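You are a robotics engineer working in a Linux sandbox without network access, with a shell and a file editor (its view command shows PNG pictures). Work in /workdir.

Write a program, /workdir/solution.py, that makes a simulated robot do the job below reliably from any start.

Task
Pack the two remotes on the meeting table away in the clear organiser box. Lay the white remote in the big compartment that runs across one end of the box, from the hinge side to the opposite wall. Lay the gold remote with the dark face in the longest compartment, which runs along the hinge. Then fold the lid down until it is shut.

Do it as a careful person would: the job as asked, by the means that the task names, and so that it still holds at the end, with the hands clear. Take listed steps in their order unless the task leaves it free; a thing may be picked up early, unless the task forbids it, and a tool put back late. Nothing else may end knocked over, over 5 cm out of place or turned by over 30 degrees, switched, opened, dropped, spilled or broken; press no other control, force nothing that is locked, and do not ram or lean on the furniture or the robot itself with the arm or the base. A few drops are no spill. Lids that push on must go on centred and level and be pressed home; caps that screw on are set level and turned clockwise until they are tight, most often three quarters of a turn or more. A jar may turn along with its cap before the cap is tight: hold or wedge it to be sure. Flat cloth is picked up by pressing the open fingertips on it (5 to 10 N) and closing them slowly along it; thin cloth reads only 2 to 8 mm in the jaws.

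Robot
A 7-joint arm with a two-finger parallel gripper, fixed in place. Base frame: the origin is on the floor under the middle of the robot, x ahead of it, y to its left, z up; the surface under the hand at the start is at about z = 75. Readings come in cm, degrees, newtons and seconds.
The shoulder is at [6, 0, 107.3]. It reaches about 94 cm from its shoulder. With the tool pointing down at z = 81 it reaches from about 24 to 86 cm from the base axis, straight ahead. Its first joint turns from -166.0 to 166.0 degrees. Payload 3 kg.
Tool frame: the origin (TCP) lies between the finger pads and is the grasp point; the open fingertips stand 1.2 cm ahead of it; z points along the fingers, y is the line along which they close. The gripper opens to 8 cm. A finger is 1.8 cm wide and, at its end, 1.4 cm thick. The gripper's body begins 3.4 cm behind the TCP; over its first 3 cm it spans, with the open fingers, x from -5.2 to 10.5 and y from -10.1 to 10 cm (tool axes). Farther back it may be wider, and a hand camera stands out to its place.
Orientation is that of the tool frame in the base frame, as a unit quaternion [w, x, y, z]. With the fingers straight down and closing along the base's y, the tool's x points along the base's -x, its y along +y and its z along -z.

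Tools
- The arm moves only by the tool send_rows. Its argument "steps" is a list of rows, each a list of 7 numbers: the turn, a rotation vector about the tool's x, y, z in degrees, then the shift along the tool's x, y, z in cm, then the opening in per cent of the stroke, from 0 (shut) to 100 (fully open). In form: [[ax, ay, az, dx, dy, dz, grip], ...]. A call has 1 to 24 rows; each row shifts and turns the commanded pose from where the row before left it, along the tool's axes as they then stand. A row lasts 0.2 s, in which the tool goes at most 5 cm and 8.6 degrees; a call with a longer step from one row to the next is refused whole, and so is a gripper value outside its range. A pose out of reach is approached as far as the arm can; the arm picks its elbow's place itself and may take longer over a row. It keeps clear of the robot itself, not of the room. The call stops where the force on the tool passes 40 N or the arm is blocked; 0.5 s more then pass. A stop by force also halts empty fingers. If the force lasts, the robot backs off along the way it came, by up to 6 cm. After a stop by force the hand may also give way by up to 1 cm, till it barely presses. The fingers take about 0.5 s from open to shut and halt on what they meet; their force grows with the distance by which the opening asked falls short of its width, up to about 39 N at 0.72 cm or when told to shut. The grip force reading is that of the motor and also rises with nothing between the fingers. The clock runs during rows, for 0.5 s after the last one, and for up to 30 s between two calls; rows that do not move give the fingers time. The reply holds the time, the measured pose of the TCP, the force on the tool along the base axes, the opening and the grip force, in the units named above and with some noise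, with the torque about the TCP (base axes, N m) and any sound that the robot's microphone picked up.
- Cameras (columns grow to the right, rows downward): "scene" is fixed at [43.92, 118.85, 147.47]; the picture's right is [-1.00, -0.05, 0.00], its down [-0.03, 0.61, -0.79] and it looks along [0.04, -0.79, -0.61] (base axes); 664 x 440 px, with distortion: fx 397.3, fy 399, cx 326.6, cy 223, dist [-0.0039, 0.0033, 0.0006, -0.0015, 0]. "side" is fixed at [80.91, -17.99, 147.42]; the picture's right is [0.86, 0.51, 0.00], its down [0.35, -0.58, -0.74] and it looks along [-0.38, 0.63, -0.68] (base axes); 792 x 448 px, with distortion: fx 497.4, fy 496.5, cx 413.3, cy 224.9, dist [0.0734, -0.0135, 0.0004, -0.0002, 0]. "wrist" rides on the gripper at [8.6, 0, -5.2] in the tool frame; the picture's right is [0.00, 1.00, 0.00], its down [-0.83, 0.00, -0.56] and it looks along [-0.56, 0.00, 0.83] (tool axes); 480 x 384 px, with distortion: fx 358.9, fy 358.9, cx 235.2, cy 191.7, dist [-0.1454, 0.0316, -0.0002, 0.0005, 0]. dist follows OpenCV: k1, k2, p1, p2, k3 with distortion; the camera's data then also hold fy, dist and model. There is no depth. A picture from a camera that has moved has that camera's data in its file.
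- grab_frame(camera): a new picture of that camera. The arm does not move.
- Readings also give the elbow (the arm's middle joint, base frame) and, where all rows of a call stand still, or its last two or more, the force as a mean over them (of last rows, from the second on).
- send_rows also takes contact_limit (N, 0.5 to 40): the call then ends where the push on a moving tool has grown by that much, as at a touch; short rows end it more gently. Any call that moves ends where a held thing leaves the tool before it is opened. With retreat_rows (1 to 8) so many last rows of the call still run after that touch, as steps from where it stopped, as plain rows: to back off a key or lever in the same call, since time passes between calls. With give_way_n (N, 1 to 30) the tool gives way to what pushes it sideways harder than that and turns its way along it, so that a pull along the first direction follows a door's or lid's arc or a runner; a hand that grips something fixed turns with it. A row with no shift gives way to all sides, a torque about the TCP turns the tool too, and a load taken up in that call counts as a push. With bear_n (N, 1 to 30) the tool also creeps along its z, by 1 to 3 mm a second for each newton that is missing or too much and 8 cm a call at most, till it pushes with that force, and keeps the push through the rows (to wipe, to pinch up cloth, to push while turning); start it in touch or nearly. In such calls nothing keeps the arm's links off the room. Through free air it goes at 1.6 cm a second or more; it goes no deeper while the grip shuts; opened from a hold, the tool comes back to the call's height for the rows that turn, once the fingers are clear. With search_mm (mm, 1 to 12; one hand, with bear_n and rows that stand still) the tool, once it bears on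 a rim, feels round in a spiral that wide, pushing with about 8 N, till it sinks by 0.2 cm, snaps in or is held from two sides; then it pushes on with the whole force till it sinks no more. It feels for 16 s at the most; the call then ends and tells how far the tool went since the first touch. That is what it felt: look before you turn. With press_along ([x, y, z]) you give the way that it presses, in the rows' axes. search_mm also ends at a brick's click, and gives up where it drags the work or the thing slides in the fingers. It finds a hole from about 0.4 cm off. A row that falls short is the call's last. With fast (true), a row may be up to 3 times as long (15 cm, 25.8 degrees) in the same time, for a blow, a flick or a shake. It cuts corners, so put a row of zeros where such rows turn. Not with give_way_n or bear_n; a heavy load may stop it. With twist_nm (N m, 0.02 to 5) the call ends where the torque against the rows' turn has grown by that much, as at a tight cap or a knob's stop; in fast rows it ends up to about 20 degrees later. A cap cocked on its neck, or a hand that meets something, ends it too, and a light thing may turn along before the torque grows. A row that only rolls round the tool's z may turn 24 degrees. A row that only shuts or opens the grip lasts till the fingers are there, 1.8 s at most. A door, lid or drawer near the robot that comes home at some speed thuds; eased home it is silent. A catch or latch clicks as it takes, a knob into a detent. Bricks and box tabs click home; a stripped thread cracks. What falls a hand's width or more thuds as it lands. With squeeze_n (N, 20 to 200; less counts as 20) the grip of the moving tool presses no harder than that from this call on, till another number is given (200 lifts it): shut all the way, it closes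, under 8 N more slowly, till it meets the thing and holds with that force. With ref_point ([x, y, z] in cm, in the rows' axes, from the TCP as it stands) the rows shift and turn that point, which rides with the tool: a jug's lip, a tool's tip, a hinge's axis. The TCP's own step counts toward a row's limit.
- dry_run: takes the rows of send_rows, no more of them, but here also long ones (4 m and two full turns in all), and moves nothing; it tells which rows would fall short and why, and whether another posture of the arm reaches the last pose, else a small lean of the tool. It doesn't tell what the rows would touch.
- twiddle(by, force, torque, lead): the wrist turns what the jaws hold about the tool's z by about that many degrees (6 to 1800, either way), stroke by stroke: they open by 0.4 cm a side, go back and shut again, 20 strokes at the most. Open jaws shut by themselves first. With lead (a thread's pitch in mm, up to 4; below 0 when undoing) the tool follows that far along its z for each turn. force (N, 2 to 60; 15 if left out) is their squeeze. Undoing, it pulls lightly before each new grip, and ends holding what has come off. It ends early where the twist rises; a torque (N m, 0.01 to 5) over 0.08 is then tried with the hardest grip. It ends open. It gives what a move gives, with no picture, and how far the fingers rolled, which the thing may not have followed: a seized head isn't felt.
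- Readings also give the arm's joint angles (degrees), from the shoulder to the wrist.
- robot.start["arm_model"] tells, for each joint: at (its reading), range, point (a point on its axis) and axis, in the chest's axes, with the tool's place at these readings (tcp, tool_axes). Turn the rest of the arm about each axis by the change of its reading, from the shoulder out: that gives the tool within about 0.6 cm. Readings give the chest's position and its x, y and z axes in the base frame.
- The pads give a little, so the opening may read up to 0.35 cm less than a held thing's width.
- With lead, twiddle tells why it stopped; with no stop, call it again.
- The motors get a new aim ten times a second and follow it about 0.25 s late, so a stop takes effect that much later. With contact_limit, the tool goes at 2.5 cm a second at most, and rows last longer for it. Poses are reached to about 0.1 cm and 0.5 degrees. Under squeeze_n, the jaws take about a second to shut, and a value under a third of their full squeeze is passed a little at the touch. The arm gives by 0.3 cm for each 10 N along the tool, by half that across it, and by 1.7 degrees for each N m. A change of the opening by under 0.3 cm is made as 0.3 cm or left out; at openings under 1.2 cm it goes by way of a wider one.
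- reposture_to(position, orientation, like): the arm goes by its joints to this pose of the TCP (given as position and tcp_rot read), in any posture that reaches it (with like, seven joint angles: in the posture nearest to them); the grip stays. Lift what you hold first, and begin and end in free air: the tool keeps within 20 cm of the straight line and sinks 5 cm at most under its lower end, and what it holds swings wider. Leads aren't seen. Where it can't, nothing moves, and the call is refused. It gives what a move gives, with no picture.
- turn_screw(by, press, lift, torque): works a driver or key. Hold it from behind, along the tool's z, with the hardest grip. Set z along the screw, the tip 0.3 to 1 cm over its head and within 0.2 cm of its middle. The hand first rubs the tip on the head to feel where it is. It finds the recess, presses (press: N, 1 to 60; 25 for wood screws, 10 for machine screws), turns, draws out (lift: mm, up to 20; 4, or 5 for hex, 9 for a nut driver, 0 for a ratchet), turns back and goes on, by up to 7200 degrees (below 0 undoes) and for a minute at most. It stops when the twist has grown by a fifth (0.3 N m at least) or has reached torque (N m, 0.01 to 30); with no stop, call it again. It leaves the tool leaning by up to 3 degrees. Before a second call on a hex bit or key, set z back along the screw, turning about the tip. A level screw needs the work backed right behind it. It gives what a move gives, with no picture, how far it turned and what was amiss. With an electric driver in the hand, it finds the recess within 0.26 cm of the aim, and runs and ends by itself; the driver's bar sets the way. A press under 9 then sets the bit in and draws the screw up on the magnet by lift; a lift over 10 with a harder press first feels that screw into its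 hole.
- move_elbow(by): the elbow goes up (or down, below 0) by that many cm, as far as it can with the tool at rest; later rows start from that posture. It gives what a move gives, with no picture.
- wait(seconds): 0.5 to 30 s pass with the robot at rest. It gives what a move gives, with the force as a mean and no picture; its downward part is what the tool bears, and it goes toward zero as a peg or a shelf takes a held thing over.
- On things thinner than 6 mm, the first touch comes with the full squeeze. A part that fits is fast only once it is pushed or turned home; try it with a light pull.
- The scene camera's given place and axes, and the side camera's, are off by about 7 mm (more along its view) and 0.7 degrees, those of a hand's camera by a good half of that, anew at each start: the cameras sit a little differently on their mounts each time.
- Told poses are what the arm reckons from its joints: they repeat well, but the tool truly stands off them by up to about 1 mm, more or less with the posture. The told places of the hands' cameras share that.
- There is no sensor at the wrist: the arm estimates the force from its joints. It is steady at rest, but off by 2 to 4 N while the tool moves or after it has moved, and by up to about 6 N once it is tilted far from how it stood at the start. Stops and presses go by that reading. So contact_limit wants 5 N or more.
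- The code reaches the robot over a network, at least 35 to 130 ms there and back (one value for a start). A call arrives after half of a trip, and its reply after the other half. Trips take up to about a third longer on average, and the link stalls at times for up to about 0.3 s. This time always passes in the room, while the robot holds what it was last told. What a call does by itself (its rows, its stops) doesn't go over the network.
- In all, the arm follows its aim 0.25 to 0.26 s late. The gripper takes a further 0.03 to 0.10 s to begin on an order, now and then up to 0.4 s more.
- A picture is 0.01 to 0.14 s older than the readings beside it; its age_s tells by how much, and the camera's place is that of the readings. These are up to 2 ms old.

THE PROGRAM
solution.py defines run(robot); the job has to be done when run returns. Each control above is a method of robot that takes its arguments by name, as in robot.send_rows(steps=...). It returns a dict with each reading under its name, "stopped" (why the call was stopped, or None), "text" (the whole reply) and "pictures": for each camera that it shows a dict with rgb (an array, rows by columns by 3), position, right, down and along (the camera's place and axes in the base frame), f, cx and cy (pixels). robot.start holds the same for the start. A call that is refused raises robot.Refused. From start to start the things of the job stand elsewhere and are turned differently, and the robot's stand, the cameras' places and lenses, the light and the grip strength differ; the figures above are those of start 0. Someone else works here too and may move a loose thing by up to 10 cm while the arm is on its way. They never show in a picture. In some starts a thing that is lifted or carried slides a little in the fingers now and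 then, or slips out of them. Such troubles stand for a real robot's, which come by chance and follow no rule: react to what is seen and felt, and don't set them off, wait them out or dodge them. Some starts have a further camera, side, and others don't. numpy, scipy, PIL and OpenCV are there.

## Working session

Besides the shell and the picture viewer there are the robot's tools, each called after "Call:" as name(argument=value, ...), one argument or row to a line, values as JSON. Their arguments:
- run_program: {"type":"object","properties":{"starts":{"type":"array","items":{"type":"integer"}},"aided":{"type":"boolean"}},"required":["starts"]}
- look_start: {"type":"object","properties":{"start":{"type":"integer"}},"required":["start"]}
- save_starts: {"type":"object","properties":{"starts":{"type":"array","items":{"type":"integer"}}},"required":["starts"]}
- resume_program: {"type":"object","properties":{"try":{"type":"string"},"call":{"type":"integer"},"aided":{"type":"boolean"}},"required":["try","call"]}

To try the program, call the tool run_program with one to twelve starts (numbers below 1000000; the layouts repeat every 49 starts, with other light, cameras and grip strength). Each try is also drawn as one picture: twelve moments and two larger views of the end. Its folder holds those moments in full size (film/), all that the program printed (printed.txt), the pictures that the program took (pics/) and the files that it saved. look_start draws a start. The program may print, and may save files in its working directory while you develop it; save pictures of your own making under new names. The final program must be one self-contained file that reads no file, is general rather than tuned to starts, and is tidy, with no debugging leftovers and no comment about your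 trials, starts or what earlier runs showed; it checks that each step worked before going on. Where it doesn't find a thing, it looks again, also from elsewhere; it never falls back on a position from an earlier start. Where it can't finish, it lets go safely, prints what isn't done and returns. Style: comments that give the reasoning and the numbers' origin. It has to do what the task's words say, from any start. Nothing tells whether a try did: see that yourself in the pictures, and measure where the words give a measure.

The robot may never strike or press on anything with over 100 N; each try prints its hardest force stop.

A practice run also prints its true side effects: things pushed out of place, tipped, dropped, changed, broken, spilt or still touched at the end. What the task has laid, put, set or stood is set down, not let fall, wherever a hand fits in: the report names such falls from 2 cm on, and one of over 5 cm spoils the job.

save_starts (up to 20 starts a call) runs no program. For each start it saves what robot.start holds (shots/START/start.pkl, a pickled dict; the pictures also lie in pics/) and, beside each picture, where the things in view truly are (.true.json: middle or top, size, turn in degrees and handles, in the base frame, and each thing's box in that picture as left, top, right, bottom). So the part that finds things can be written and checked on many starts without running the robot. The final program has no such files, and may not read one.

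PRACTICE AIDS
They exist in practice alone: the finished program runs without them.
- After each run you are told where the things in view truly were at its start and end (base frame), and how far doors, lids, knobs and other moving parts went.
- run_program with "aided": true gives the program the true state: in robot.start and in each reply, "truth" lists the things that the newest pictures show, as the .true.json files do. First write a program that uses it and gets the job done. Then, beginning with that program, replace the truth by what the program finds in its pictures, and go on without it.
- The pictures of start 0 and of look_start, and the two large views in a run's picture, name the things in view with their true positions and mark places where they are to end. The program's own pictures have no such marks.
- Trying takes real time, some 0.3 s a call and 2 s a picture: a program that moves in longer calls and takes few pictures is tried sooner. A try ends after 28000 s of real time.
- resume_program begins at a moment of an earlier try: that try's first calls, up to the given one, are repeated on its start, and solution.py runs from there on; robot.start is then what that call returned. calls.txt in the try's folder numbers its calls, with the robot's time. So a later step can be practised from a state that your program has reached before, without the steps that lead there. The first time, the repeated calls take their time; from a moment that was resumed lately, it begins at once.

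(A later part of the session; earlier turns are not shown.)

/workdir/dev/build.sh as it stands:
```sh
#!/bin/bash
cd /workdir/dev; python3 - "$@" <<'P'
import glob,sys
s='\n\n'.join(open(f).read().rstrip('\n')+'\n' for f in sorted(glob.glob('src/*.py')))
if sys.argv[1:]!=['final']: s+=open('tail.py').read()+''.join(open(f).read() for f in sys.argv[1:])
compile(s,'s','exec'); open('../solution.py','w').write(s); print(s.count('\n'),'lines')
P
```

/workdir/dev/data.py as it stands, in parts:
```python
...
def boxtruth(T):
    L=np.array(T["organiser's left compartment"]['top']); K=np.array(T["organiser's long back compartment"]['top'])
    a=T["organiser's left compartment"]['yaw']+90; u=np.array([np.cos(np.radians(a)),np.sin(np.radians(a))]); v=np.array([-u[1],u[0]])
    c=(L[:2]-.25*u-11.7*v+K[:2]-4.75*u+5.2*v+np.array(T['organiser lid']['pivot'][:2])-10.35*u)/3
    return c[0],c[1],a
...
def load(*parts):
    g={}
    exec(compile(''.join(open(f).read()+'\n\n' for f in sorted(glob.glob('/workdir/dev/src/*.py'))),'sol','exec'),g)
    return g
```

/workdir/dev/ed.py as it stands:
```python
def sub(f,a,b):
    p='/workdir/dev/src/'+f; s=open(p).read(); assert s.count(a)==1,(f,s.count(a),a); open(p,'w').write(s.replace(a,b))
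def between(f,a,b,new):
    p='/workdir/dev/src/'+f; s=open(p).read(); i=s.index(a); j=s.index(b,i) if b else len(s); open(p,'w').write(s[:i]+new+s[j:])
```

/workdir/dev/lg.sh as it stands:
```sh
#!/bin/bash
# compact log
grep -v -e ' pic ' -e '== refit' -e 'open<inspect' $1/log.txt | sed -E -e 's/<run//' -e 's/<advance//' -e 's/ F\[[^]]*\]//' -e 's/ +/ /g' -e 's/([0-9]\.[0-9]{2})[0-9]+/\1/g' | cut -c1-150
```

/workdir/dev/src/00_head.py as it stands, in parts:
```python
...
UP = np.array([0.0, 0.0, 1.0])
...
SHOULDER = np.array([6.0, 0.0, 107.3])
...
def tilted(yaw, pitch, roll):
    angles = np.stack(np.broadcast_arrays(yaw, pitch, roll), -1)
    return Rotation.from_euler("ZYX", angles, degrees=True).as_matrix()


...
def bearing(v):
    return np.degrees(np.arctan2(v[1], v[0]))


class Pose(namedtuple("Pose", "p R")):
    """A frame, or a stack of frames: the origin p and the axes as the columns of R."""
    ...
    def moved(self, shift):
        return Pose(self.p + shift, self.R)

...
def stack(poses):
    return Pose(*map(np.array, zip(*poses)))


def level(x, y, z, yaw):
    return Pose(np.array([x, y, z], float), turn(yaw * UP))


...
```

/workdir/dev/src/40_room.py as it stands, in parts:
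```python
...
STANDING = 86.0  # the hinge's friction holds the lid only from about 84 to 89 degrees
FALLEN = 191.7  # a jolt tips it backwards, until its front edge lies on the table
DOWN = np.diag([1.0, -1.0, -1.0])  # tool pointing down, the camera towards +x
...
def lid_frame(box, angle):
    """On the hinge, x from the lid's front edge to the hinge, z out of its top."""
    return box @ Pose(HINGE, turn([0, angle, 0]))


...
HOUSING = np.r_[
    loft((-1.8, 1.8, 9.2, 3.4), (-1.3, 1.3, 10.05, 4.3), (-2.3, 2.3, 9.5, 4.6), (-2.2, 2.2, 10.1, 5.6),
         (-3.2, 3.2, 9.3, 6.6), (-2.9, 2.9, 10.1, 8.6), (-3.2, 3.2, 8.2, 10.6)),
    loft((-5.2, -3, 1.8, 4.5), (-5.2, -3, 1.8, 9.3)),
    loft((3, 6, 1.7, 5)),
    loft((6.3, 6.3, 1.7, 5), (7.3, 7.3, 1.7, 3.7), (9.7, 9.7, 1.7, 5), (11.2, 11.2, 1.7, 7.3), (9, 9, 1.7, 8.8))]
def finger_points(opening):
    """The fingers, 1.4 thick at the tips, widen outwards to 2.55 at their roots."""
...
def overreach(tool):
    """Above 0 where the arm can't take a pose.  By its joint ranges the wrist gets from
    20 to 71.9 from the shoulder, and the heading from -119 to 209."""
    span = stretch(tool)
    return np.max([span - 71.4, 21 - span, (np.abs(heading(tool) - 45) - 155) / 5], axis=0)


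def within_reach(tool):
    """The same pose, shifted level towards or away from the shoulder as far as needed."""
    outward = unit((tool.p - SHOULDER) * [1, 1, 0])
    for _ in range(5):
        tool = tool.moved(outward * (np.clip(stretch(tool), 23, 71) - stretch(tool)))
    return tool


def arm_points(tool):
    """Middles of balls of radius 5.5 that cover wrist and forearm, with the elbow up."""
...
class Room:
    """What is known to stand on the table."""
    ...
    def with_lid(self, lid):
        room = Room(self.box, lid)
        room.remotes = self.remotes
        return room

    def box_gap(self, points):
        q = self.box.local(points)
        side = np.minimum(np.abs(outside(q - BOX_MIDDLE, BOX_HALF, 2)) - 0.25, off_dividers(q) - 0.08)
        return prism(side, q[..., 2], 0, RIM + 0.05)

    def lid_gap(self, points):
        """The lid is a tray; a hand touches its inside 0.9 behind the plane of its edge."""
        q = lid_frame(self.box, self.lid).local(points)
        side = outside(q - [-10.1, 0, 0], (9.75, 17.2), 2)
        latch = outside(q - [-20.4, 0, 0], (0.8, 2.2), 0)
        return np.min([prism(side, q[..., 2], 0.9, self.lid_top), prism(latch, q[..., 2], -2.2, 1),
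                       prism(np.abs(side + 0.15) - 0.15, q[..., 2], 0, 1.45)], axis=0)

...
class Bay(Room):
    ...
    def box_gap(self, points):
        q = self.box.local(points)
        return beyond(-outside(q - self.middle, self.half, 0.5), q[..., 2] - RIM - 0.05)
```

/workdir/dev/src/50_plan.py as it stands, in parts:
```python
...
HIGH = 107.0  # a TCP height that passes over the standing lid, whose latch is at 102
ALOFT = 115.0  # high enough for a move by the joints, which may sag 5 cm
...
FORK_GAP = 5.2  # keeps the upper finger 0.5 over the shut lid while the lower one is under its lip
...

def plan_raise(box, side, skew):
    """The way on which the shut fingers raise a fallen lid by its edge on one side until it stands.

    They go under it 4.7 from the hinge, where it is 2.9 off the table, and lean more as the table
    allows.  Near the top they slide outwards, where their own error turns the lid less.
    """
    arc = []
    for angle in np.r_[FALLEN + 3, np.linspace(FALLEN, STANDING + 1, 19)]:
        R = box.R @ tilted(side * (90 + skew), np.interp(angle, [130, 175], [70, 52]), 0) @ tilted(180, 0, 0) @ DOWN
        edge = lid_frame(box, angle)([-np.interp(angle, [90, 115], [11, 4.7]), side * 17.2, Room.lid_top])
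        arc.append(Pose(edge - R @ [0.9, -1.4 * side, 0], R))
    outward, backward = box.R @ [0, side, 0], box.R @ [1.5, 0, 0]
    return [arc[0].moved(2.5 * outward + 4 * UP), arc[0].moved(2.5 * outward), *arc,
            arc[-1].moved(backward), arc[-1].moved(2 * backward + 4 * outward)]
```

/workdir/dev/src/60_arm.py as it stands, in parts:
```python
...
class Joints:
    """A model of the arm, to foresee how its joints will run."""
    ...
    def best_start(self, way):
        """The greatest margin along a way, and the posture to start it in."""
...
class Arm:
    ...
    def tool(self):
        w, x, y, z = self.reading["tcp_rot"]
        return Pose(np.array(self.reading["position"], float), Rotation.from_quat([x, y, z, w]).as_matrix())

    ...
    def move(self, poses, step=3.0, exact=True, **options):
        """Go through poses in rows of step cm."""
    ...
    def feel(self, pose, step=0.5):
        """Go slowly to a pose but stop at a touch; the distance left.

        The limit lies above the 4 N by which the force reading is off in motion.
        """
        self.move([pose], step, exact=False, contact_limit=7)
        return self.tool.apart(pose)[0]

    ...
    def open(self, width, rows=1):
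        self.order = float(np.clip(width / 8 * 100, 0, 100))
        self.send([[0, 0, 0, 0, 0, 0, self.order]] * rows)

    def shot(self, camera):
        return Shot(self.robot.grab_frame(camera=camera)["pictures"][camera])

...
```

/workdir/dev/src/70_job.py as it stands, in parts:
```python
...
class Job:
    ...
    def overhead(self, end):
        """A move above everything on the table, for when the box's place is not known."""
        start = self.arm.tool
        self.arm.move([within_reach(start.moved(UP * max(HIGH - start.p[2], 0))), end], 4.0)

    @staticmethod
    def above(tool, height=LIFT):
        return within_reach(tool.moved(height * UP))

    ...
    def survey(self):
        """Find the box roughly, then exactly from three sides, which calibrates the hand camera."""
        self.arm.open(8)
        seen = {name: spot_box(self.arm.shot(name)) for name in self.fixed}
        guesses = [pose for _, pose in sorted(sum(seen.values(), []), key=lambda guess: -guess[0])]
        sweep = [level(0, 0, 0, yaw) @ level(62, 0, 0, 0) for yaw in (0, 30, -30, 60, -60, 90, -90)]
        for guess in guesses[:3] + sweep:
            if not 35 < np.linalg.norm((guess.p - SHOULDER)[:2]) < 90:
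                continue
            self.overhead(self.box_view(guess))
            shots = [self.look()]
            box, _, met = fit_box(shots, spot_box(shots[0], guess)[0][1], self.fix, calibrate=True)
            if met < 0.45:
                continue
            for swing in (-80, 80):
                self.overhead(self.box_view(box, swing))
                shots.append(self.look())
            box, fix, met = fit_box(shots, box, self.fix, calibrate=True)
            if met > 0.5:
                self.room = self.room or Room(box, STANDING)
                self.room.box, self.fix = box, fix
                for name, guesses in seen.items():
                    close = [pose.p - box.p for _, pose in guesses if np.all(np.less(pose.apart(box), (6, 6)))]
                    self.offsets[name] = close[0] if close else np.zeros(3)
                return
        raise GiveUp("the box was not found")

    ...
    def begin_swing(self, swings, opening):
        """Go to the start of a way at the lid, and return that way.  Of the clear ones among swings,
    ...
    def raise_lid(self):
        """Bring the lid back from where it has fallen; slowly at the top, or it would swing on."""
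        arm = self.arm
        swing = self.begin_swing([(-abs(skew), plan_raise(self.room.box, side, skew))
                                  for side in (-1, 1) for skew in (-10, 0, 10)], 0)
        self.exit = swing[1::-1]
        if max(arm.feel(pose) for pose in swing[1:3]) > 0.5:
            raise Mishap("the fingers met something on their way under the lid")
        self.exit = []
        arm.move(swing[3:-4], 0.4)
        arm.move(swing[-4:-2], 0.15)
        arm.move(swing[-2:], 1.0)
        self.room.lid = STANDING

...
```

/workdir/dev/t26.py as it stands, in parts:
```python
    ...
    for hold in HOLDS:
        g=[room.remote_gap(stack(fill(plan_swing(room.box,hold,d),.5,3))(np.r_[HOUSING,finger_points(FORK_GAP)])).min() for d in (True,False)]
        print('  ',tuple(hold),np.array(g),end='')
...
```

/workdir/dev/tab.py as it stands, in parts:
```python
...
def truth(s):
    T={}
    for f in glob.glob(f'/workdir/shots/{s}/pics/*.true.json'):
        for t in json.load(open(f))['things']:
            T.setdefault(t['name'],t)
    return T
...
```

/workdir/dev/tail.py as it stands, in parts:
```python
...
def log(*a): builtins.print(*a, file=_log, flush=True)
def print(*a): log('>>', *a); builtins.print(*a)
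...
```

View /workdir/runs/036_start37/film.png

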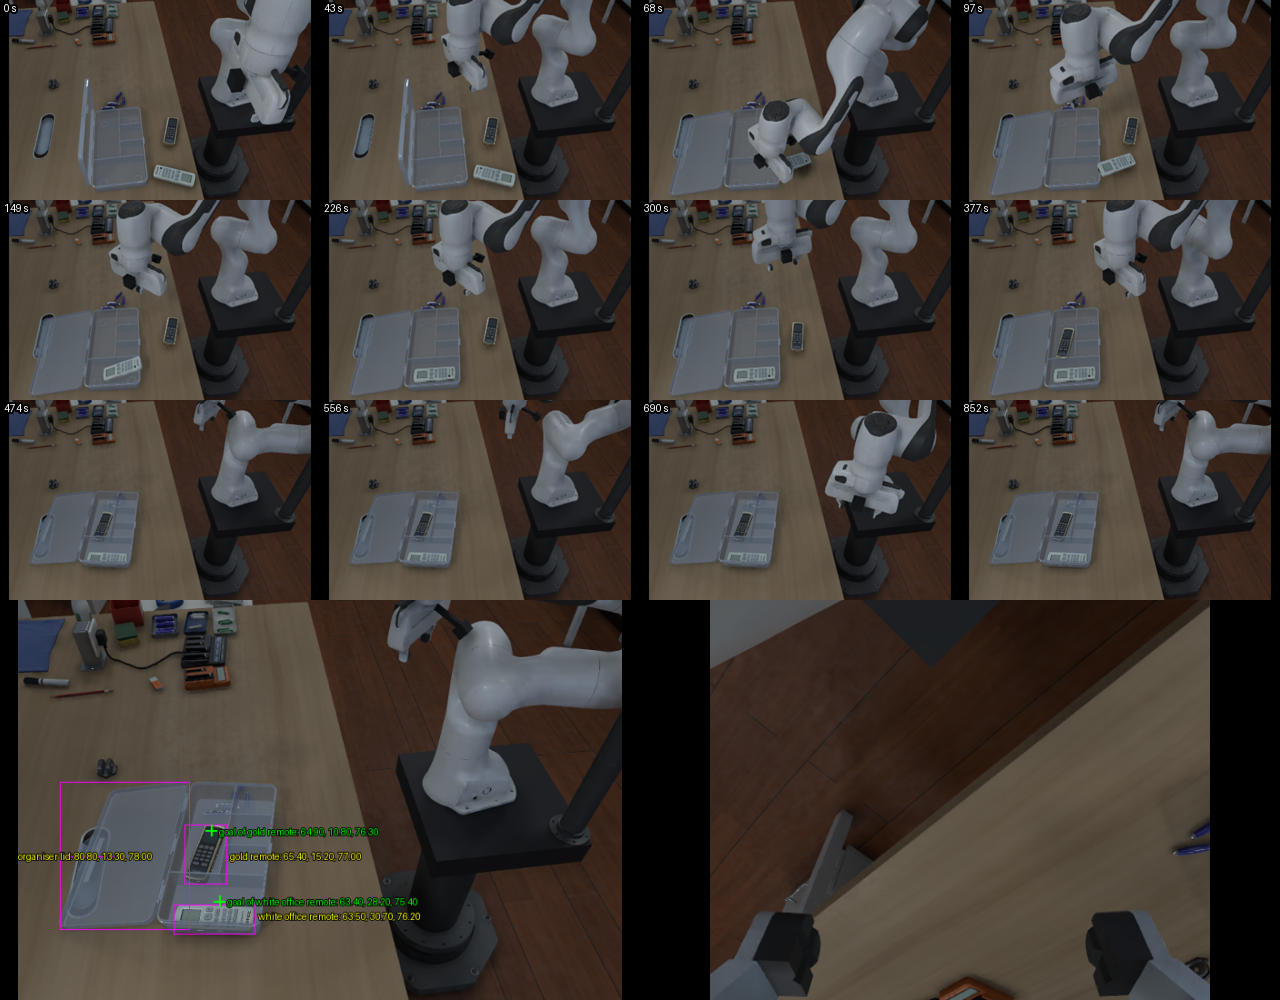

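```bash
cd /workdir/dev; python3 - <<'P'
from ed import *
between('50_plan.py','def plan_raise',None,'''def plan_raise(box, side, skew):
    """The way on which the shut fingers raise a fallen lid by its edge on one side until it stands.

    They go under it 8.6 from the hinge: further out they don't fit, and much nearer they would
    tip the box.  They lean more as the table allows, and don't slide, which would drag the box.
    """
    arc = []
    for angle in np.linspace(FALLEN, STANDING + 0.5, 19):
        R = box.R @ tilted(side * (90 + skew), np.interp(angle, [130, 185], [70, 50]), 0) @ tilted(180, 0, 0) @ DOWN
        edge = lid_frame(box, angle)([-8.6, side * 17.2, Room.lid_top])
        arc.append(Pose(edge - R @ [0.9, -1.4 * side, 0.4], R))
    outward, backward = box.R @ [0, side, 0], box.R @ [1.5, 0, 0]
    return [arc[0].moved(2 * outward + 4 * UP), arc[0].moved(2 * outward), *arc,
            arc[-1].moved(backward), arc[-1].moved(2 * backward + 4 * outward)]
''')
sub('70_job.py','''        """A move above everything on the table, for when the box's place is not known."""
        start = self.arm.tool
        self.arm.move([within_reach(start.moved(UP * max(HIGH - start.p[2], 0))), end], 4.0)
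''','''        """A move round the robot and above everything on the table, for when the box's place is not known."""
        start = self.above(self.arm.tool, max(HIGH - self.arm.tool.p[2], 0))
        swing = bearing(end.p - SHOULDER) - bearing(start.p - SHOULDER)
        turns = np.linspace(0, swing, int(abs(swing) / 50) + 1, endpoint=False)
        self.arm.move([level(*SHOULDER, yaw) @ start.moved(-SHOULDER) for yaw in turns] + [end], 4.0)
''')
sub('70_job.py',"for yaw in (0, 30, -30, 60, -60, 90, -90)]","for yaw in (0, 30, 60, 90, -30, -60, -90)]")
P
cat > t33.py <<'P'
from data import *
import collections
g=load(); globals().update(g)
np.set_printoptions(precision=2,suppress=True,linewidth=200)
J=Joints(start(0))
B=collections.Counter(tuple(map(int,np.round(boxtruth(truth(s))))) for s in range(49))
A=np.r_[FALLEN,FALLEN,np.linspace(FALLEN, STANDING + 0.5, 19),86,86]
for b,n in sorted(B.items()):
    box=level(b[0],b[1],0,b[2]); room=Room(box,191.7); out=[]
    for side,skew in itertools.product((-1,1),(-10,0,10,20,30)):
        way=plan_raise(box,side,skew)
        T=stack(way)
        if overreach(T).max()>-1: continue
        gap=min(room.box_gap(T(HOUSING)).min(),room.box_gap(arm_points(T)).min()-5.7)
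        lg=min(room.with_lid(a).lid_gap(t(HOUSING)).min() for a,t in zip(A,way))
        fg=[room.with_lid(a).lid_gap(t(finger_points(0))).min() for a,t in zip(A,way)]
        top=within_reach(way[0].moved(UP*(ALOFT-way[0].p[2])))
        m,q=J.best_start([top]+way)
        out.append(f'{side},{skew}: g{gap:.1f} l{lg:.1f} m{m:.0f}')
        if b==(58,26,0) and skew<11: print(side,skew, T(HOUSING)[...,2].min().round(2),T(finger_points(0))[...,2].min().round(2),np.round(fg,1).tolist())
    print(b,n,' | '.join(out))
P
OMP_NUM_THREADS=1 python3 t33.py; ./build.sh
```

```text
(23, 60, 45) 1 -1,-10: g4.3 l1.3 m31 | -1,0: g2.4 l1.7 m36 | -1,10: g0.6 l1.1 m39 | -1,20: g-0.2 l0.4 m38 | -1,30: g-0.2 l-0.0 m33
(26, -58, 270) 1 -1,0: g2.4 l1.7 m24 | -1,10: g0.6 l1.1 m31 | -1,20: g-0.2 l0.4 m35 | -1,30: g-0.2 l-0.0 m35
(26, -53, 270) 1 -1,-10: g4.3 l1.3 m31 | -1,0: g2.4 l1.7 m37 | -1,10: g0.6 l1.1 m41 | -1,20: g-0.2 l0.4 m41 | -1,30: g-0.2 l-0.0 m39
(44, 53, 90) 1 1,-10: g4.3 l1.3 m34 | 1,0: g2.4 l1.7 m38 | 1,10: g0.6 l1.1 m42 | 1,20: g-0.2 l0.4 m44 | 1,30: g-0.2 l-0.0 m46
(48, 42, 45) 1 -1,30: g-0.2 l-0.0 m25 | 1,30: g-0.2 l-0.0 m25
(53, 26, 0) 1 -1,-10: g4.3 l1.3 m44 | -1,0: g2.4 l1.7 m47 | -1,10: g0.6 l1.1 m46 | -1,20: g-0.2 l0.4 m43 | -1,30: g-0.2 l-0.0 m36
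(53, 31, 0) 4 -1,-10: g4.3 l1.3 m44 | -1,0: g2.4 l1.7 m47 | -1,10: g0.6 l1.1 m44 | -1,20: g-0.2 l0.4 m41 | -1,30: g-0.2 l-0.0 m33
(53, 36, 0) 1 -1,-10: g4.3 l1.3 m44 | -1,0: g2.4 l1.7 m45 | -1,10: g0.6 l1.1 m43 | -1,20: g-0.2 l0.4 m38 | -1,30: g-0.2 l-0.0 m31
(54, 53, 90) 2 1,-10: g4.3 l1.3 m31 | 1,0: g2.4 l1.7 m36 | 1,10: g0.6 l1.1 m39 | 1,20: g-0.2 l0.4 m41 | 1,30: g-0.2 l-0.0 m40
(55, 28, 45) 1 1,0: g2.4 l1.7 m31 | 1,10: g0.6 l1.1 m37 | 1,20: g-0.2 l0.4 m41 | 1,30: g-0.2 l-0.0 m44
(55, 35, 45) 1 1,20: g-0.2 l0.4 m28 | 1,30: g-0.2 l-0.0 m34
-1 -10 75.61 75.24 [2.3, 1.5, 0.1, 0.1, 0.1, 0.1, -0.1, -0.2, -0.2, -0.2, -0.2, -0.1, -0.2, -0.2, -0.2, -0.1, -0.1, -0.1, -0.1, -0.1, -0.1, -0.1, 3.7]
-1 0 75.61 75.24 [2.0, 1.5, 0.1, 0.1, 0.1, -0.1, -0.2, -0.2, -0.2, -0.2, -0.3, -0.2, -0.2, -0.2, -0.3, -0.2, -0.2, -0.2, -0.1, -0.1, -0.1, -0.2, 3.3]
-1 10 75.61 75.24 [1.6, 1.4, 0.1, -0.0, -0.2, -0.2, -0.2, -0.3, -0.2, -0.3, -0.3, -0.3, -0.2, -0.2, -0.2, -0.2, -0.2, -0.3, -0.3, -0.2, -0.2, -0.2, 2.8]
(58, 26, 0) 4 -1,-10: g4.3 l1.3 m35 | -1,0: g2.4 l1.7 m40 | -1,10: g0.6 l1.1 m42 | -1,20: g-0.2 l0.4 m40 | -1,30: g-0.2 l-0.0 m36
(58, 31, 0) 14 -1,-10: g4.3 l1.3 m36 | -1,0: g2.4 l1.7 m41 | -1,10: g0.6 l1.1 m41 | -1,20: g-0.2 l0.4 m39 | -1,30: g-0.2 l-0.0 m34
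(58, 36, 0) 7 -1,-10: g4.3 l1.3 m36 | -1,0: g2.4 l1.7 m40 | -1,10: g0.6 l1.1 m40 | -1,20: g-0.2 l0.4 m37 | -1,30: g-0.2 l-0.0 m31
(62, 28, 45) 1 1,10: g0.6 l1.1 m28 | 1,20: g-0.2 l0.4 m34 | 1,30: g-0.2 l-0.0 m37
(62, 42, 45) 1 
(63, 26, 0) 2 -1,0: g2.4 l1.7 m30 | -1,10: g0.6 l1.1 m35 | -1,20: g-0.2 l0.4 m36 | -1,30: g-0.2 l-0.0 m33
(63, 31, 0) 1 -1,0: g2.4 l1.7 m31 | -1,10: g0.6 l1.1 m35 | -1,20: g-0.2 l0.4 m35 | -1,30: g-0.2 l-0.0 m31
(63, 36, 0) 1 -1,0: g2.4 l1.7 m31 | -1,10: g0.6 l1.1 m34 | -1,20: g-0.2 l0.4 m33 | -1,30: g-0.2 l-0.0 m28
(67, -23, -45) 1 -1,0: g2.4 l1.7 m23 | -1,10: g0.6 l1.1 m30 | -1,20: g-0.2 l0.4 m33 | -1,30: g-0.2 l-0.0 m31
(69, 21, 45) 2 1,0: g2.4 l1.7 m23 | 1,10: g0.6 l1.1 m31 | 1,20: g-0.2 l0.4 m35 | 1,30: g-0.2 l-0.0 m38
1654 lines
```

```bash
cd /workdir/dev; python3 - <<'P'
from ed import *
between('50_plan.py','def plan_raise',None,'''def plan_raise(box, side, skew):
    """The way on which one finger raises a fallen lid by its edge on one side until it stands.

    The finger goes under it 8.4 from the hinge: further out it doesn't fit, and much nearer it
    would tip the box.  The skew keeps the other finger off the lid.  The hand leans more as the
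    table allows; the finger doesn't slide, which would drag the box.
    """
    arc = []
    for angle in np.linspace(FALLEN, STANDING + 0.5, 19):
        R = box.R @ tilted(side * (90 + skew), np.interp(angle, [130, 185], [70, 50]), 0) @ tilted(180, 0, 0) @ DOWN
        edge = lid_frame(box, angle)([-8.4, side * 17.2, Room.lid_top])
        arc.append(Pose(edge - R @ [0.9, side * (FORK_GAP / 2 + 1.4), 0.35], R))
    outward, backward = box.R @ [0, side, 0], box.R @ [1.5, 0, 0]
    return [arc[0].moved(2 * outward + 4 * UP), arc[0].moved(2 * outward), *arc,
            arc[-1].moved(backward), arc[-1].moved(2 * backward + 4 * outward)]
''')
sub('70_job.py','''        swing = self.begin_swing([(-abs(skew), plan_raise(self.room.box, side, skew))
                                  for side in (-1, 1) for skew in (-10, 0, 10)], 0)''','''        swing = self.begin_swing([(-skew, plan_raise(self.room.box, side, skew))
                                  for side in (-1, 1) for skew in (12, 18)], FORK_GAP)''')
s=open('t33.py').read().replace('finger_points(0)','finger_points(FORK_GAP)').replace('(-10,0,10,20,30)','(12,18,24,30)').replace('skew<11','skew<31')
open('t33.py','w').write(s)
P
OMP_NUM_THREADS=1 python3 t33.py; ./build.sh
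```

```text
(23, 60, 45) 1 -1,12: g3.6 l1.2 m31 | -1,18: g3.0 l0.7 m32 | -1,24: g2.5 l0.4 m33 | -1,30: g2.0 l-0.1 m31
(26, -58, 270) 1 -1,18: g3.0 l0.7 m22 | -1,24: g2.5 l0.4 m27 | -1,30: g2.0 l-0.1 m28
(26, -53, 270) 1 -1,12: g3.6 l1.2 m32 | -1,18: g3.0 l0.7 m35 | -1,24: g2.5 l0.4 m35 | -1,30: g2.0 l-0.1 m35
(44, 53, 90) 1 1,12: g3.6 l1.2 m34 | 1,18: g3.0 l0.7 m36 | 1,24: g2.5 l0.4 m38 | 1,30: g2.0 l-0.1 m40
(48, 42, 45) 1 
(53, 26, 0) 1 -1,12: g3.6 l1.2 m42 | -1,18: g3.0 l0.7 m41 | -1,24: g2.5 l0.4 m41 | -1,30: g2.0 l-0.1 m38
(53, 31, 0) 4 -1,12: g3.6 l1.2 m41 | -1,18: g3.0 l0.7 m40 | -1,24: g2.5 l0.4 m38 | -1,30: g2.0 l-0.1 m35
(53, 36, 0) 1 -1,12: g3.6 l1.2 m39 | -1,18: g3.0 l0.7 m39 | -1,24: g2.5 l0.4 m36 | -1,30: g2.0 l-0.1 m32
(54, 53, 90) 2 1,12: g3.6 l1.2 m30 | 1,18: g3.0 l0.7 m33 | 1,24: g2.5 l0.4 m35 | 1,30: g2.0 l-0.1 m36
(55, 28, 45) 1 1,12: g3.6 l1.2 m25 | 1,18: g3.0 l0.7 m29 | 1,24: g2.5 l0.4 m33 | 1,30: g2.0 l-0.1 m36
(55, 35, 45) 1 
-1 12 75.62 75.25 [2.3, 1.5, 0.0, 0.1, 0.1, 0.1, 0.1, 0.1, 0.1, 0.1, 0.1, 0.0, 0.0, 0.0, 0.0, 0.0, 0.0, 0.0, 0.0, 0.0, -0.1, 1.4, 4.5]
-1 18 75.62 75.25 [2.3, 1.5, 0.1, 0.1, 0.1, 0.1, 0.1, 0.1, 0.1, 0.1, 0.1, 0.1, 0.1, 0.0, 0.0, 0.0, 0.0, 0.0, 0.0, 0.0, -0.1, 1.3, 4.6]
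-1 24 75.62 75.25 [2.3, 1.5, 0.1, 0.1, 0.1, 0.1, 0.1, 0.1, 0.1, 0.1, 0.1, 0.1, 0.1, 0.1, 0.1, 0.1, 0.1, 0.0, 0.0, 0.0, -0.0, 1.2, 4.7]
-1 30 75.62 75.25 [2.3, 1.5, 0.1, 0.1, 0.1, 0.1, 0.1, 0.1, 0.1, 0.1, 0.1, 0.1, 0.1, 0.1, 0.1, 0.1, 0.1, 0.1, 0.1, 0.1, -0.0, 1.1, 4.8]
(58, 26, 0) 4 -1,12: g3.6 l1.2 m36 | -1,18: g3.0 l0.7 m36 | -1,24: g2.5 l0.4 m36 | -1,30: g2.0 l-0.1 m35
(58, 31, 0) 14 -1,12: g3.6 l1.2 m35 | -1,18: g3.0 l0.7 m36 | -1,24: g2.5 l0.4 m35 | -1,30: g2.0 l-0.1 m33
(58, 36, 0) 7 -1,12: g3.6 l1.2 m34 | -1,18: g3.0 l0.7 m34 | -1,24: g2.5 l0.4 m33 | -1,30: g2.0 l-0.1 m30
(62, 28, 45) 1 1,24: g2.5 l0.4 m22 | 1,30: g2.0 l-0.1 m27
(62, 42, 45) 1 
(63, 26, 0) 2 -1,12: g3.6 l1.2 m23 | -1,18: g3.0 l0.7 m28 | -1,24: g2.5 l0.4 m30 | -1,30: g2.0 l-0.1 m30
(63, 31, 0) 1 -1,12: g3.6 l1.2 m25 | -1,18: g3.0 l0.7 m28 | -1,24: g2.5 l0.4 m29 | -1,30: g2.0 l-0.1 m28
(63, 36, 0) 1 -1,12: g3.6 l1.2 m24 | -1,18: g3.0 l0.7 m27 | -1,24: g2.5 l0.4 m28 | -1,30: g2.0 l-0.1 m26
(67, -23, -45) 1 -1,24: g2.5 l0.4 m24 | -1,30: g2.0 l-0.1 m26
(69, 21, 45) 2 1,18: g3.0 l0.7 m21 | 1,24: g2.5 l0.4 m26 | 1,30: g2.0 l-0.1 m29
1655 lines
```

```bash
cd /workdir/dev; python3 - <<'P'
from ed import *
sub('70_job.py','for skew in (12, 18)]','for skew in (12, 18, 24)]')
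P
./build.sh
```

```text
1655 lines
```

Call:
resume_program(
  try="035_start37",
  call=181,
  aided=true,
)

```text
start 37: the program ran to its end; ended at 681 s after 133 calls; force stops 0; side effects: none; picture: runs/037_start37/film.png
truly, at the start (base frame, cm): white office remote middle [39.1, 40.5, 75.9], turned 68.0 degrees; organiser's left compartment top [58.7, 37.7, 75.2], turned -90.0 degrees; gold remote middle [36.9, 20.5, 75.9], turned 162.0 degrees; organiser's long back compartment top [63.2, 20.8, 75.2], turned -90.0 degrees; organiser lid middle [69.1, 26.0, 90.4], turned to 86.0 degrees (shut 0.0, open 191.0)
truly, at the end (base frame, cm): white office remote middle [59.2, 40.0, 76.1], turned -90.0 degrees; organiser's left compartment top [59.3, 40.3, 75.2], turned -90.0 degrees; gold remote middle [63.6, 26.2, 76.1], turned 171.0 degrees; organiser's long back compartment top [63.9, 23.4, 75.2], turned -90.0 degrees; organiser lid middle [79.1, 28.7, 77.2], turned to 191.7 degrees (shut 0.0, open 191.0); organiser box middle [59.1, 28.5, 77.7], turned -90.0 degrees; power key middle [62.4, 25.5, 77.1], slid to -0.0 (shut 0.0, open 0.1); turbo key middle [62.5, 26.6, 77.1], slid to -0.0 (shut 0.0, open 0.1); fan key middle [63.5, 25.3, 77.1], slid to -0.0 (shut 0.0, open 0.1); sleep key middle [63.7, 26.5, 77.1], slid to -0.0 (shut 0.0, open 0.1); mode key middle [64.6, 25.1, 77.1], slid to -0.0 (shut 0.0, open 0.1); plus key middle [63.3, 29.6, 77.1], slid to -0.0 (shut 0.0, open 0.1); swing key middle [64.8, 26.3, 77.1], slid to -0.0 (shut 0.0, open 0.1); eco key middle [65.0, 27.2, 77.1], slid to -0.0 (shut 0.0, open 0.1); lock key middle [55.2, 38.7, 77.1], slid to -0.0 (shut 0.0, open 0.1); light key middle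 [56.3, 38.7, 77.1], slid to -0.0 (shut 0.0, open 0.1)
truly, parts that move: organiser lid turns from 0 (shut) to 191 (open) degrees: 86 at the start, 86 to 191.8 on the way, 191.7 at the end; power key slides from 0 (shut) to 1 (open) mm: -0 at the start, -0 to -0 on the way, -0 at the end; light key slides from 0 (shut) to 1 (open) mm: -0 at the start, -0 to -0 on the way, -0 at the end; fan key slides from 0 (shut) to 1 (open) mm: -0 at the start, -0 to -0 on the way, -0 at the end; lock key slides from 0 (shut) to 1 (open) mm: -0 at the start, -0 to -0 on the way, -0 at the end; sleep key slides from 0 (shut) to 1 (open) mm: -0 at the start, -0 to -0 on the way, -0 at the end; plus key slides from 0 (shut) to 1 (open) mm: -0 at the start, -0 to -0 on the way, -0 at the end; mode key slides from 0 (shut) to 1 (open) mm: -0 at the start, -0 to -0 on the way, -0 at the end
Giving up: the lid does not follow the hand
Not done: the lid is not shut
```

```bash
cd /workdir/dev; ./lg.sh ../runs/037_start37 | sed -n 9,75p
```

```text
#12 t392.0 go<inspect n12 p[48.37, 20.56, 106.9] w8.01 q[9, -13, 16, 133, 4, 60, -3] 
 met 0.79 [60.24 25.66 0. ] -3.42
 label 0.15 [ 0.64 -0. 2.41]
 lid seen 191.7
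 in place white 0.90 [ 0.06 11.53 77. ]
 in place gold 0.77 [ 4.44 -2.32 77. ]
 hold -12 34.43 [ 0.4 32.85 -12.73 70.38 58.12 79.32 82.59] [ 0.77 -0. -0.64]
#15 t397.2 reposture<begin_swing<raise_lid<fold_lid n3 p[48.34, 20.54, 114.99] w8.01 q[9, -17, 15, 124, 4, 72, -4] 
#16 t400.1 reposture_to reposture<reposture<begin_swing<raise_lid<fold_lid n0 p[80.99, 3.53, 115.01] w8.01 q[1, 33, -14, 70, 59, 80, 82] 
#18 t401.3 open<begin_swing<raise_lid<fold_lid n1 p[80.97, 3.54, 115.02] w5.2 q[1, 33, -14, 70, 59, 80, 82] 
#19 t404.3 begin_swing<raise_lid<fold_lid n12 p[80.99, 3.49, 80.68] w5.2 q[-1, 57, -8, 76, 70, 62, 57] 
#20 t406.6 feel<<genexpr><raise_lid<fold_lid n8 p[80.95, 3.51, 76.74] w5.2 q[-1, 62, -7, 72, 70, 60, 55] 
#21 t408.2 feel<<genexpr><raise_lid<fold_lid n5 p[81.08, 5.49, 76.67] w5.2 q[0, 62, -6, 72, 70, 59, 56] 
#22 t413.2 raise_lid<fold_lid n22 p[81.16, 5.61, 82.79] w5.2 q[-6, 57, -1, 76, 76, 66, 52] 
 lid 191.7 box [59.9 26.3] -3 | [-0. 11.5 76.1] 0 0 | [ 4.4 -2.4 76.1] -99 0
#23 t418.3 raise_lid<fold_lid n22 p[76.93, 5.94, 87.24] w5.2 q[-9, 47, 0, 90, 81, 71, 46] 
#24 t419.8 raise_lid<fold_lid n4 p[75.93, 6.05, 87.7] w5.2 q[-9, 45, 0, 93, 81, 71, 44] 
#25 t423.1 raise_lid<fold_lid n13 p[74.1, 6.11, 88.07] w5.2 q[-9, 42, 0, 98, 82, 70, 43] 
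#26 t425.1 raise_lid<fold_lid n7 p[76.91, 1.94, 88.03] w5.2 q[-12, 48, -1, 88, 78, 74, 46] 
#28 t430.6 go<inspect n22 p[59.07, 13.62, 107.04] w5.2 q[4, -4, 5, 127, 30, 50, 14] 
#29 t433.3 go<inspect n10 p[48.42, 20.47, 107.04] w5.2 q[11, -13, 14, 133, 4, 60, -3] 
 met 0.77 [60.04 26.1 0. ] -2.99
 label 0.19 [0.4 0. 2.57]
 lid seen 191.7
 in place white 0.91 [ 0.06 11.53 77. ]
 in place gold 0.77 [ 4.44 -2.32 77. ]
 hold -12 34.45 [ 0.87 32.81 -12.74 70.44 58.12 79.29 82.58] [ 0.77 -0. -0.64]
#32 t438.8 reposture<begin_swing<raise_lid<fold_lid n2 p[48.37, 20.53, 114.98] w8.01 q[11, -16, 13, 124, 4, 72, -4] 
#33 t441.6 reposture_to reposture<reposture<begin_swing<raise_lid<fold_lid n0 p[80.91, 4.09, 114.99] w8.01 q[1, 33, -13, 71, 58, 79, 83] 
#35 t442.8 open<begin_swing<raise_lid<fold_lid n1 p[80.9, 4.13, 115.02] w5.2 q[1, 33, -13, 71, 58, 79, 82] 
#36 t445.8 begin_swing<raise_lid<fold_lid n12 p[80.89, 4.05, 80.75] w5.2 q[-1, 57, -7, 76, 69, 62, 57] 
#37 t448.3 feel<<genexpr><raise_lid<fold_lid n9 p[80.9, 4.13, 76.72] w5.2 q[-2, 62, -6, 72, 69, 60, 55] 
#38 t449.7 feel<<genexpr><raise_lid<fold_lid n4 p[81.11, 6.1, 76.68] w5.2 q[0, 62, -6, 72, 69, 58, 56] 
#39 t454.8 raise_lid<fold_lid n22 p[81.03, 6.2, 82.71] w5.2 q[-5, 57, -2, 76, 77, 67, 52] 
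 lid 191.7 box [60. 26.6] -2 | [-0. 11.5 76.1] 0 0 | [ 4.4 -2.4 76.1] -99 0
#40 t459.8 raise_lid<fold_lid n22 p[76.9, 6.48, 87.25] w5.2 q[-9, 47, 1, 90, 81, 70, 45] 
#41 t461.2 raise_lid<fold_lid n4 p[75.81, 6.65, 87.63] w5.2 q[-9, 45, 1, 93, 81, 70, 44] 
#42 t464.3 raise_lid<fold_lid n12 p[74.01, 6.66, 88.06] w5.2 q[-9, 42, 1, 97, 81, 70, 43] 
#43 t466.3 raise_lid<fold_lid n7 p[76.91, 2.46, 88.07] w5.2 q[-12, 47, 0, 89, 78, 73, 46] 
#45 t471.8 go<inspect n22 p[58.95, 13.96, 107.07] w5.2 q[5, -4, 4, 127, 30, 50, 14] 
#46 t474.5 go<inspect n10 p[48.23, 20.84, 106.94] w5.2 q[12, -13, 13, 133, 3, 60, -3] 
 met 0.77 [60.1 26.44 0. ] -2.08
 label 0.19 [0.51 0. 2.24]
 lid seen 191.7
 in place white 0.91 [ 0.09 11.53 77. ]
 in place gold 0.79 [ 4.47 -2.32 77. ]
 hold -12 33.73 [-3.56 33.69 -5.54 68.58 54.32 78.24 83.93] [ 0.77 -0. -0.64]
#49 t480.1 reposture<begin_swing<raise_lid<fold_lid n3 p[48.23, 20.92, 115.03] w8.01 q[12, -16, 13, 124, 4, 72, -3] 
#50 t482.9 reposture_to reposture<reposture<begin_swing<raise_lid<fold_lid n0 p[81.34, 4.78, 114.98] w8.01 q[-4, 34, -4, 69, 54, 78, 84] 
#52 t484.1 open<begin_swing<raise_lid<fold_lid n1 p[81.37, 4.82, 115.0] w5.2 q[-4, 34, -4, 69, 54, 78, 84] 
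#53 t487.3 begin_swing<raise_lid<fold_lid n12 p[81.34, 4.79, 80.67] w5.2 q[-5, 58, -1, 74, 63, 59, 59] 
#54 t489.5 feel<<genexpr><raise_lid<fold_lid n8 p[81.34, 4.81, 76.69] w5.2 q[-5, 63, 0, 71, 63, 58, 57] 
#55 t491.0 feel<<genexpr><raise_lid<fold_lid n4 p[81.43, 6.81, 76.8] w5.2 q[-4, 63, 1, 71, 64, 56, 58] 
#56 t496.0 raise_lid<fold_lid n22 p[81.36, 6.87, 82.91] w5.2 q[-10, 58, 6, 75, 70, 64, 53] 
 lid 191.7 box [60.1 27. ] -1 | [ 0. 11.5 76.1] 0 0 | [ 4.3 -2.4 76.1] -100 0
#57 t501.0 raise_lid<fold_lid n22 p[76.98, 7.11, 87.41] w5.2 q[-15, 48, 10, 90, 75, 66, 47] 
#58 t502.3 raise_lid<fold_lid n3 p[76.19, 7.16, 87.68] w5.2 q[-16, 46, 10, 92, 75, 67, 46] 
#59 t505.3 raise_lid<fold_lid n12 p[74.48, 7.3, 88.04] w5.2 q[-16, 44, 10, 96, 76, 67, 44] 
#60 t507.4 raise_lid<fold_lid n7 p[77.28, 3.14, 88.01] w5.2 q[-18, 48, 8, 87, 72, 70, 48] 
#62 t512.8 go<inspect n22 p[59.16, 14.49, 107.03] w5.2 q[-5, -4, 15, 126, 31, 51, 14] 
#63 t515.5 go<inspect n10 p[48.37, 21.08, 107.1] w5.2 q[2, -13, 23, 132, 6, 61, -5] 
 met 0.76 [60.12 26.8 0. ] -1.34
 label 0.22 [ 0.43 -0. 2.44]
 lid seen 191.7
 in place white 0.91 [ 0.09 11.53 77. ]
 in place gold 0.79 [ 4.47 -2.32 77. ]
 hold -12 33.11 [-3.3 34.76 -5.37 66.9 54.19 78.82 84.26] [ 0.77 -0. -0.64]
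```

```bash
cd /workdir/dev; cat > x8.py <<'P'

def _run(robot):
    job = Job(robot); arm = job.arm
    box = level(60.22, 25.67, 0, -3.43); job.room = Room(box, FALLEN)
    def pose(box, r, z, lean, angle=FALLEN, side=-1, skew=12):
        R = box.R @ tilted(side * (90 + skew), lean, 0) @ tilted(180, 0, 0) @ DOWN
        edge = lid_frame(box, angle)([-r, side * 17.2, Room.lid_top])
        return Pose(edge - R @ [0.9, side * (FORK_GAP / 2 + 1.4), z], R)
    job.begin_swing([(0, plan_raise(box, -1, 12))], FORK_GAP)
    out = box.R @ [0, -1, 0]
    for r, z, lean in ((8.4, 0.35, 50), (7.2, -0.05, 52), (6.2, -0.35, 52)):
        B = robot.box(); box = level(B.p[0] + 0.05, B.p[1] - 0.12, 0, B.yaw - 0.1)
        log('TEST', r, z, lean, box.p, box.yaw)
        p = pose(box, r, z, lean)
        arm.move([p.moved(2.5 * out + 2 * UP)], 1); arm.feel(p.moved(2.5 * out)); arm.feel(p)
        arm.shot('wrist'); arm.shot('side')
        for k in range(1, 9):
            arm.move([pose(box, r, z, lean + k, FALLEN - 2 * k)], 0.3)
            log('   k', k, robot.T['organiser lid']['now'], robot.box().p, robot.box().yaw, robot.T['gold remote'].get('tilt'))
            if k in (2, 5): arm.shot('wrist')
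        if robot.T['organiser lid']['now'] < 189:
            for k in range(7, -1, -1): arm.move([pose(box, r, z, lean + k, FALLEN - 2 * k)], 0.3)
            arm.move([p.moved(2.5 * out)], 0.5)
        else:
            arm.move([arm.tool.moved(2.5 * out)], 0.5)
P
./build.sh x8.py
```

```text
1680 lines
```

Call:
resume_program(
  try="035_start37",
  call=181,
  aided=true,
)

```text
start 37: the program ran to its end; ended at 437 s after 69 calls; force stops 0; side effects: none; picture: runs/038_start37/film.png
truly, at the start (base frame, cm): white office remote middle [39.1, 40.5, 75.9], turned 68.0 degrees; organiser's left compartment top [58.7, 37.7, 75.2], turned -90.0 degrees; gold remote middle [36.9, 20.5, 75.9], turned 162.0 degrees; organiser's long back compartment top [63.2, 20.8, 75.2], turned -90.0 degrees; organiser lid middle [69.1, 26.0, 90.4], turned to 86.0 degrees (shut 0.0, open 191.0)
truly, at the end (base frame, cm): white office remote middle [60.1, 38.9, 76.1], turned -91.0 degrees; organiser's left compartment top [60.4, 39.2, 75.2], turned -91.0 degrees; gold remote middle [64.3, 25.0, 76.1], turned 170.0 degrees; organiser's long back compartment top [64.7, 22.2, 75.2], turned -91.0 degrees; organiser lid middle [80.0, 27.2, 77.2], turned to 191.7 degrees (shut 0.0, open 191.0); cable port cover middle [90.0, 15.0, 74.4], turned -90.0 degrees; pen cap middle [63.1, 3.8, 75.8], turned -96.0 degrees; pen cap middle [61.1, 1.5, 75.8], turned 81.0 degrees; pen barrel middle [58.7, -2.9, 75.6], turned 146.0 degrees; pen barrel middle [56.1, 0.9, 75.6], turned 176.0 degrees; organiser latch middle [90.7, 27.1, 76.4], turned to 26.2 degrees (shut 0.0, open 80.0); plus key middle [63.9, 28.4, 77.1], slid to -0.0 (shut 0.0, open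 0.1); organiser box middle [60.0, 27.4, 77.7], turned -91.0 degrees; plus key middle [61.2, 37.4, 77.1], slid to -0.0 (shut 0.0, open 0.1); power key middle [61.3, 38.9, 77.1], slid to -0.0 (shut 0.0, open 0.1); fan key middle [59.6, 38.0, 77.1], slid to -0.0 (shut 0.0, open 0.1)
truly, parts that move: organiser lid turns from 0 (shut) to 191 (open) degrees: 86 at the start, 86 to 191.8 on the way, 191.7 at the end; power key slides from 0 (shut) to 1 (open) mm: -0 at the start, -0 to -0 on the way, -0 at the end; light key slides from 0 (shut) to 1 (open) mm: -0 at the start, -0 to -0 on the way, -0 at the end; fan key slides from 0 (shut) to 1 (open) mm: -0 at the start, -0 to -0 on the way, -0 at the end; lock key slides from 0 (shut) to 1 (open) mm: -0 at the start, -0 to -0 on the way, -0 at the end; sleep key slides from 0 (shut) to 1 (open) mm: -0 at the start, -0 to -0 on the way, -0 at the end; plus key slides from 0 (shut) to 1 (open) mm: -0 at the start, -0 to -0 on the way, -0 at the end; mode key slides from 0 (shut) to 1 (open) mm: -0 at the start, -0 to -0 on the way, -0 at the end
```

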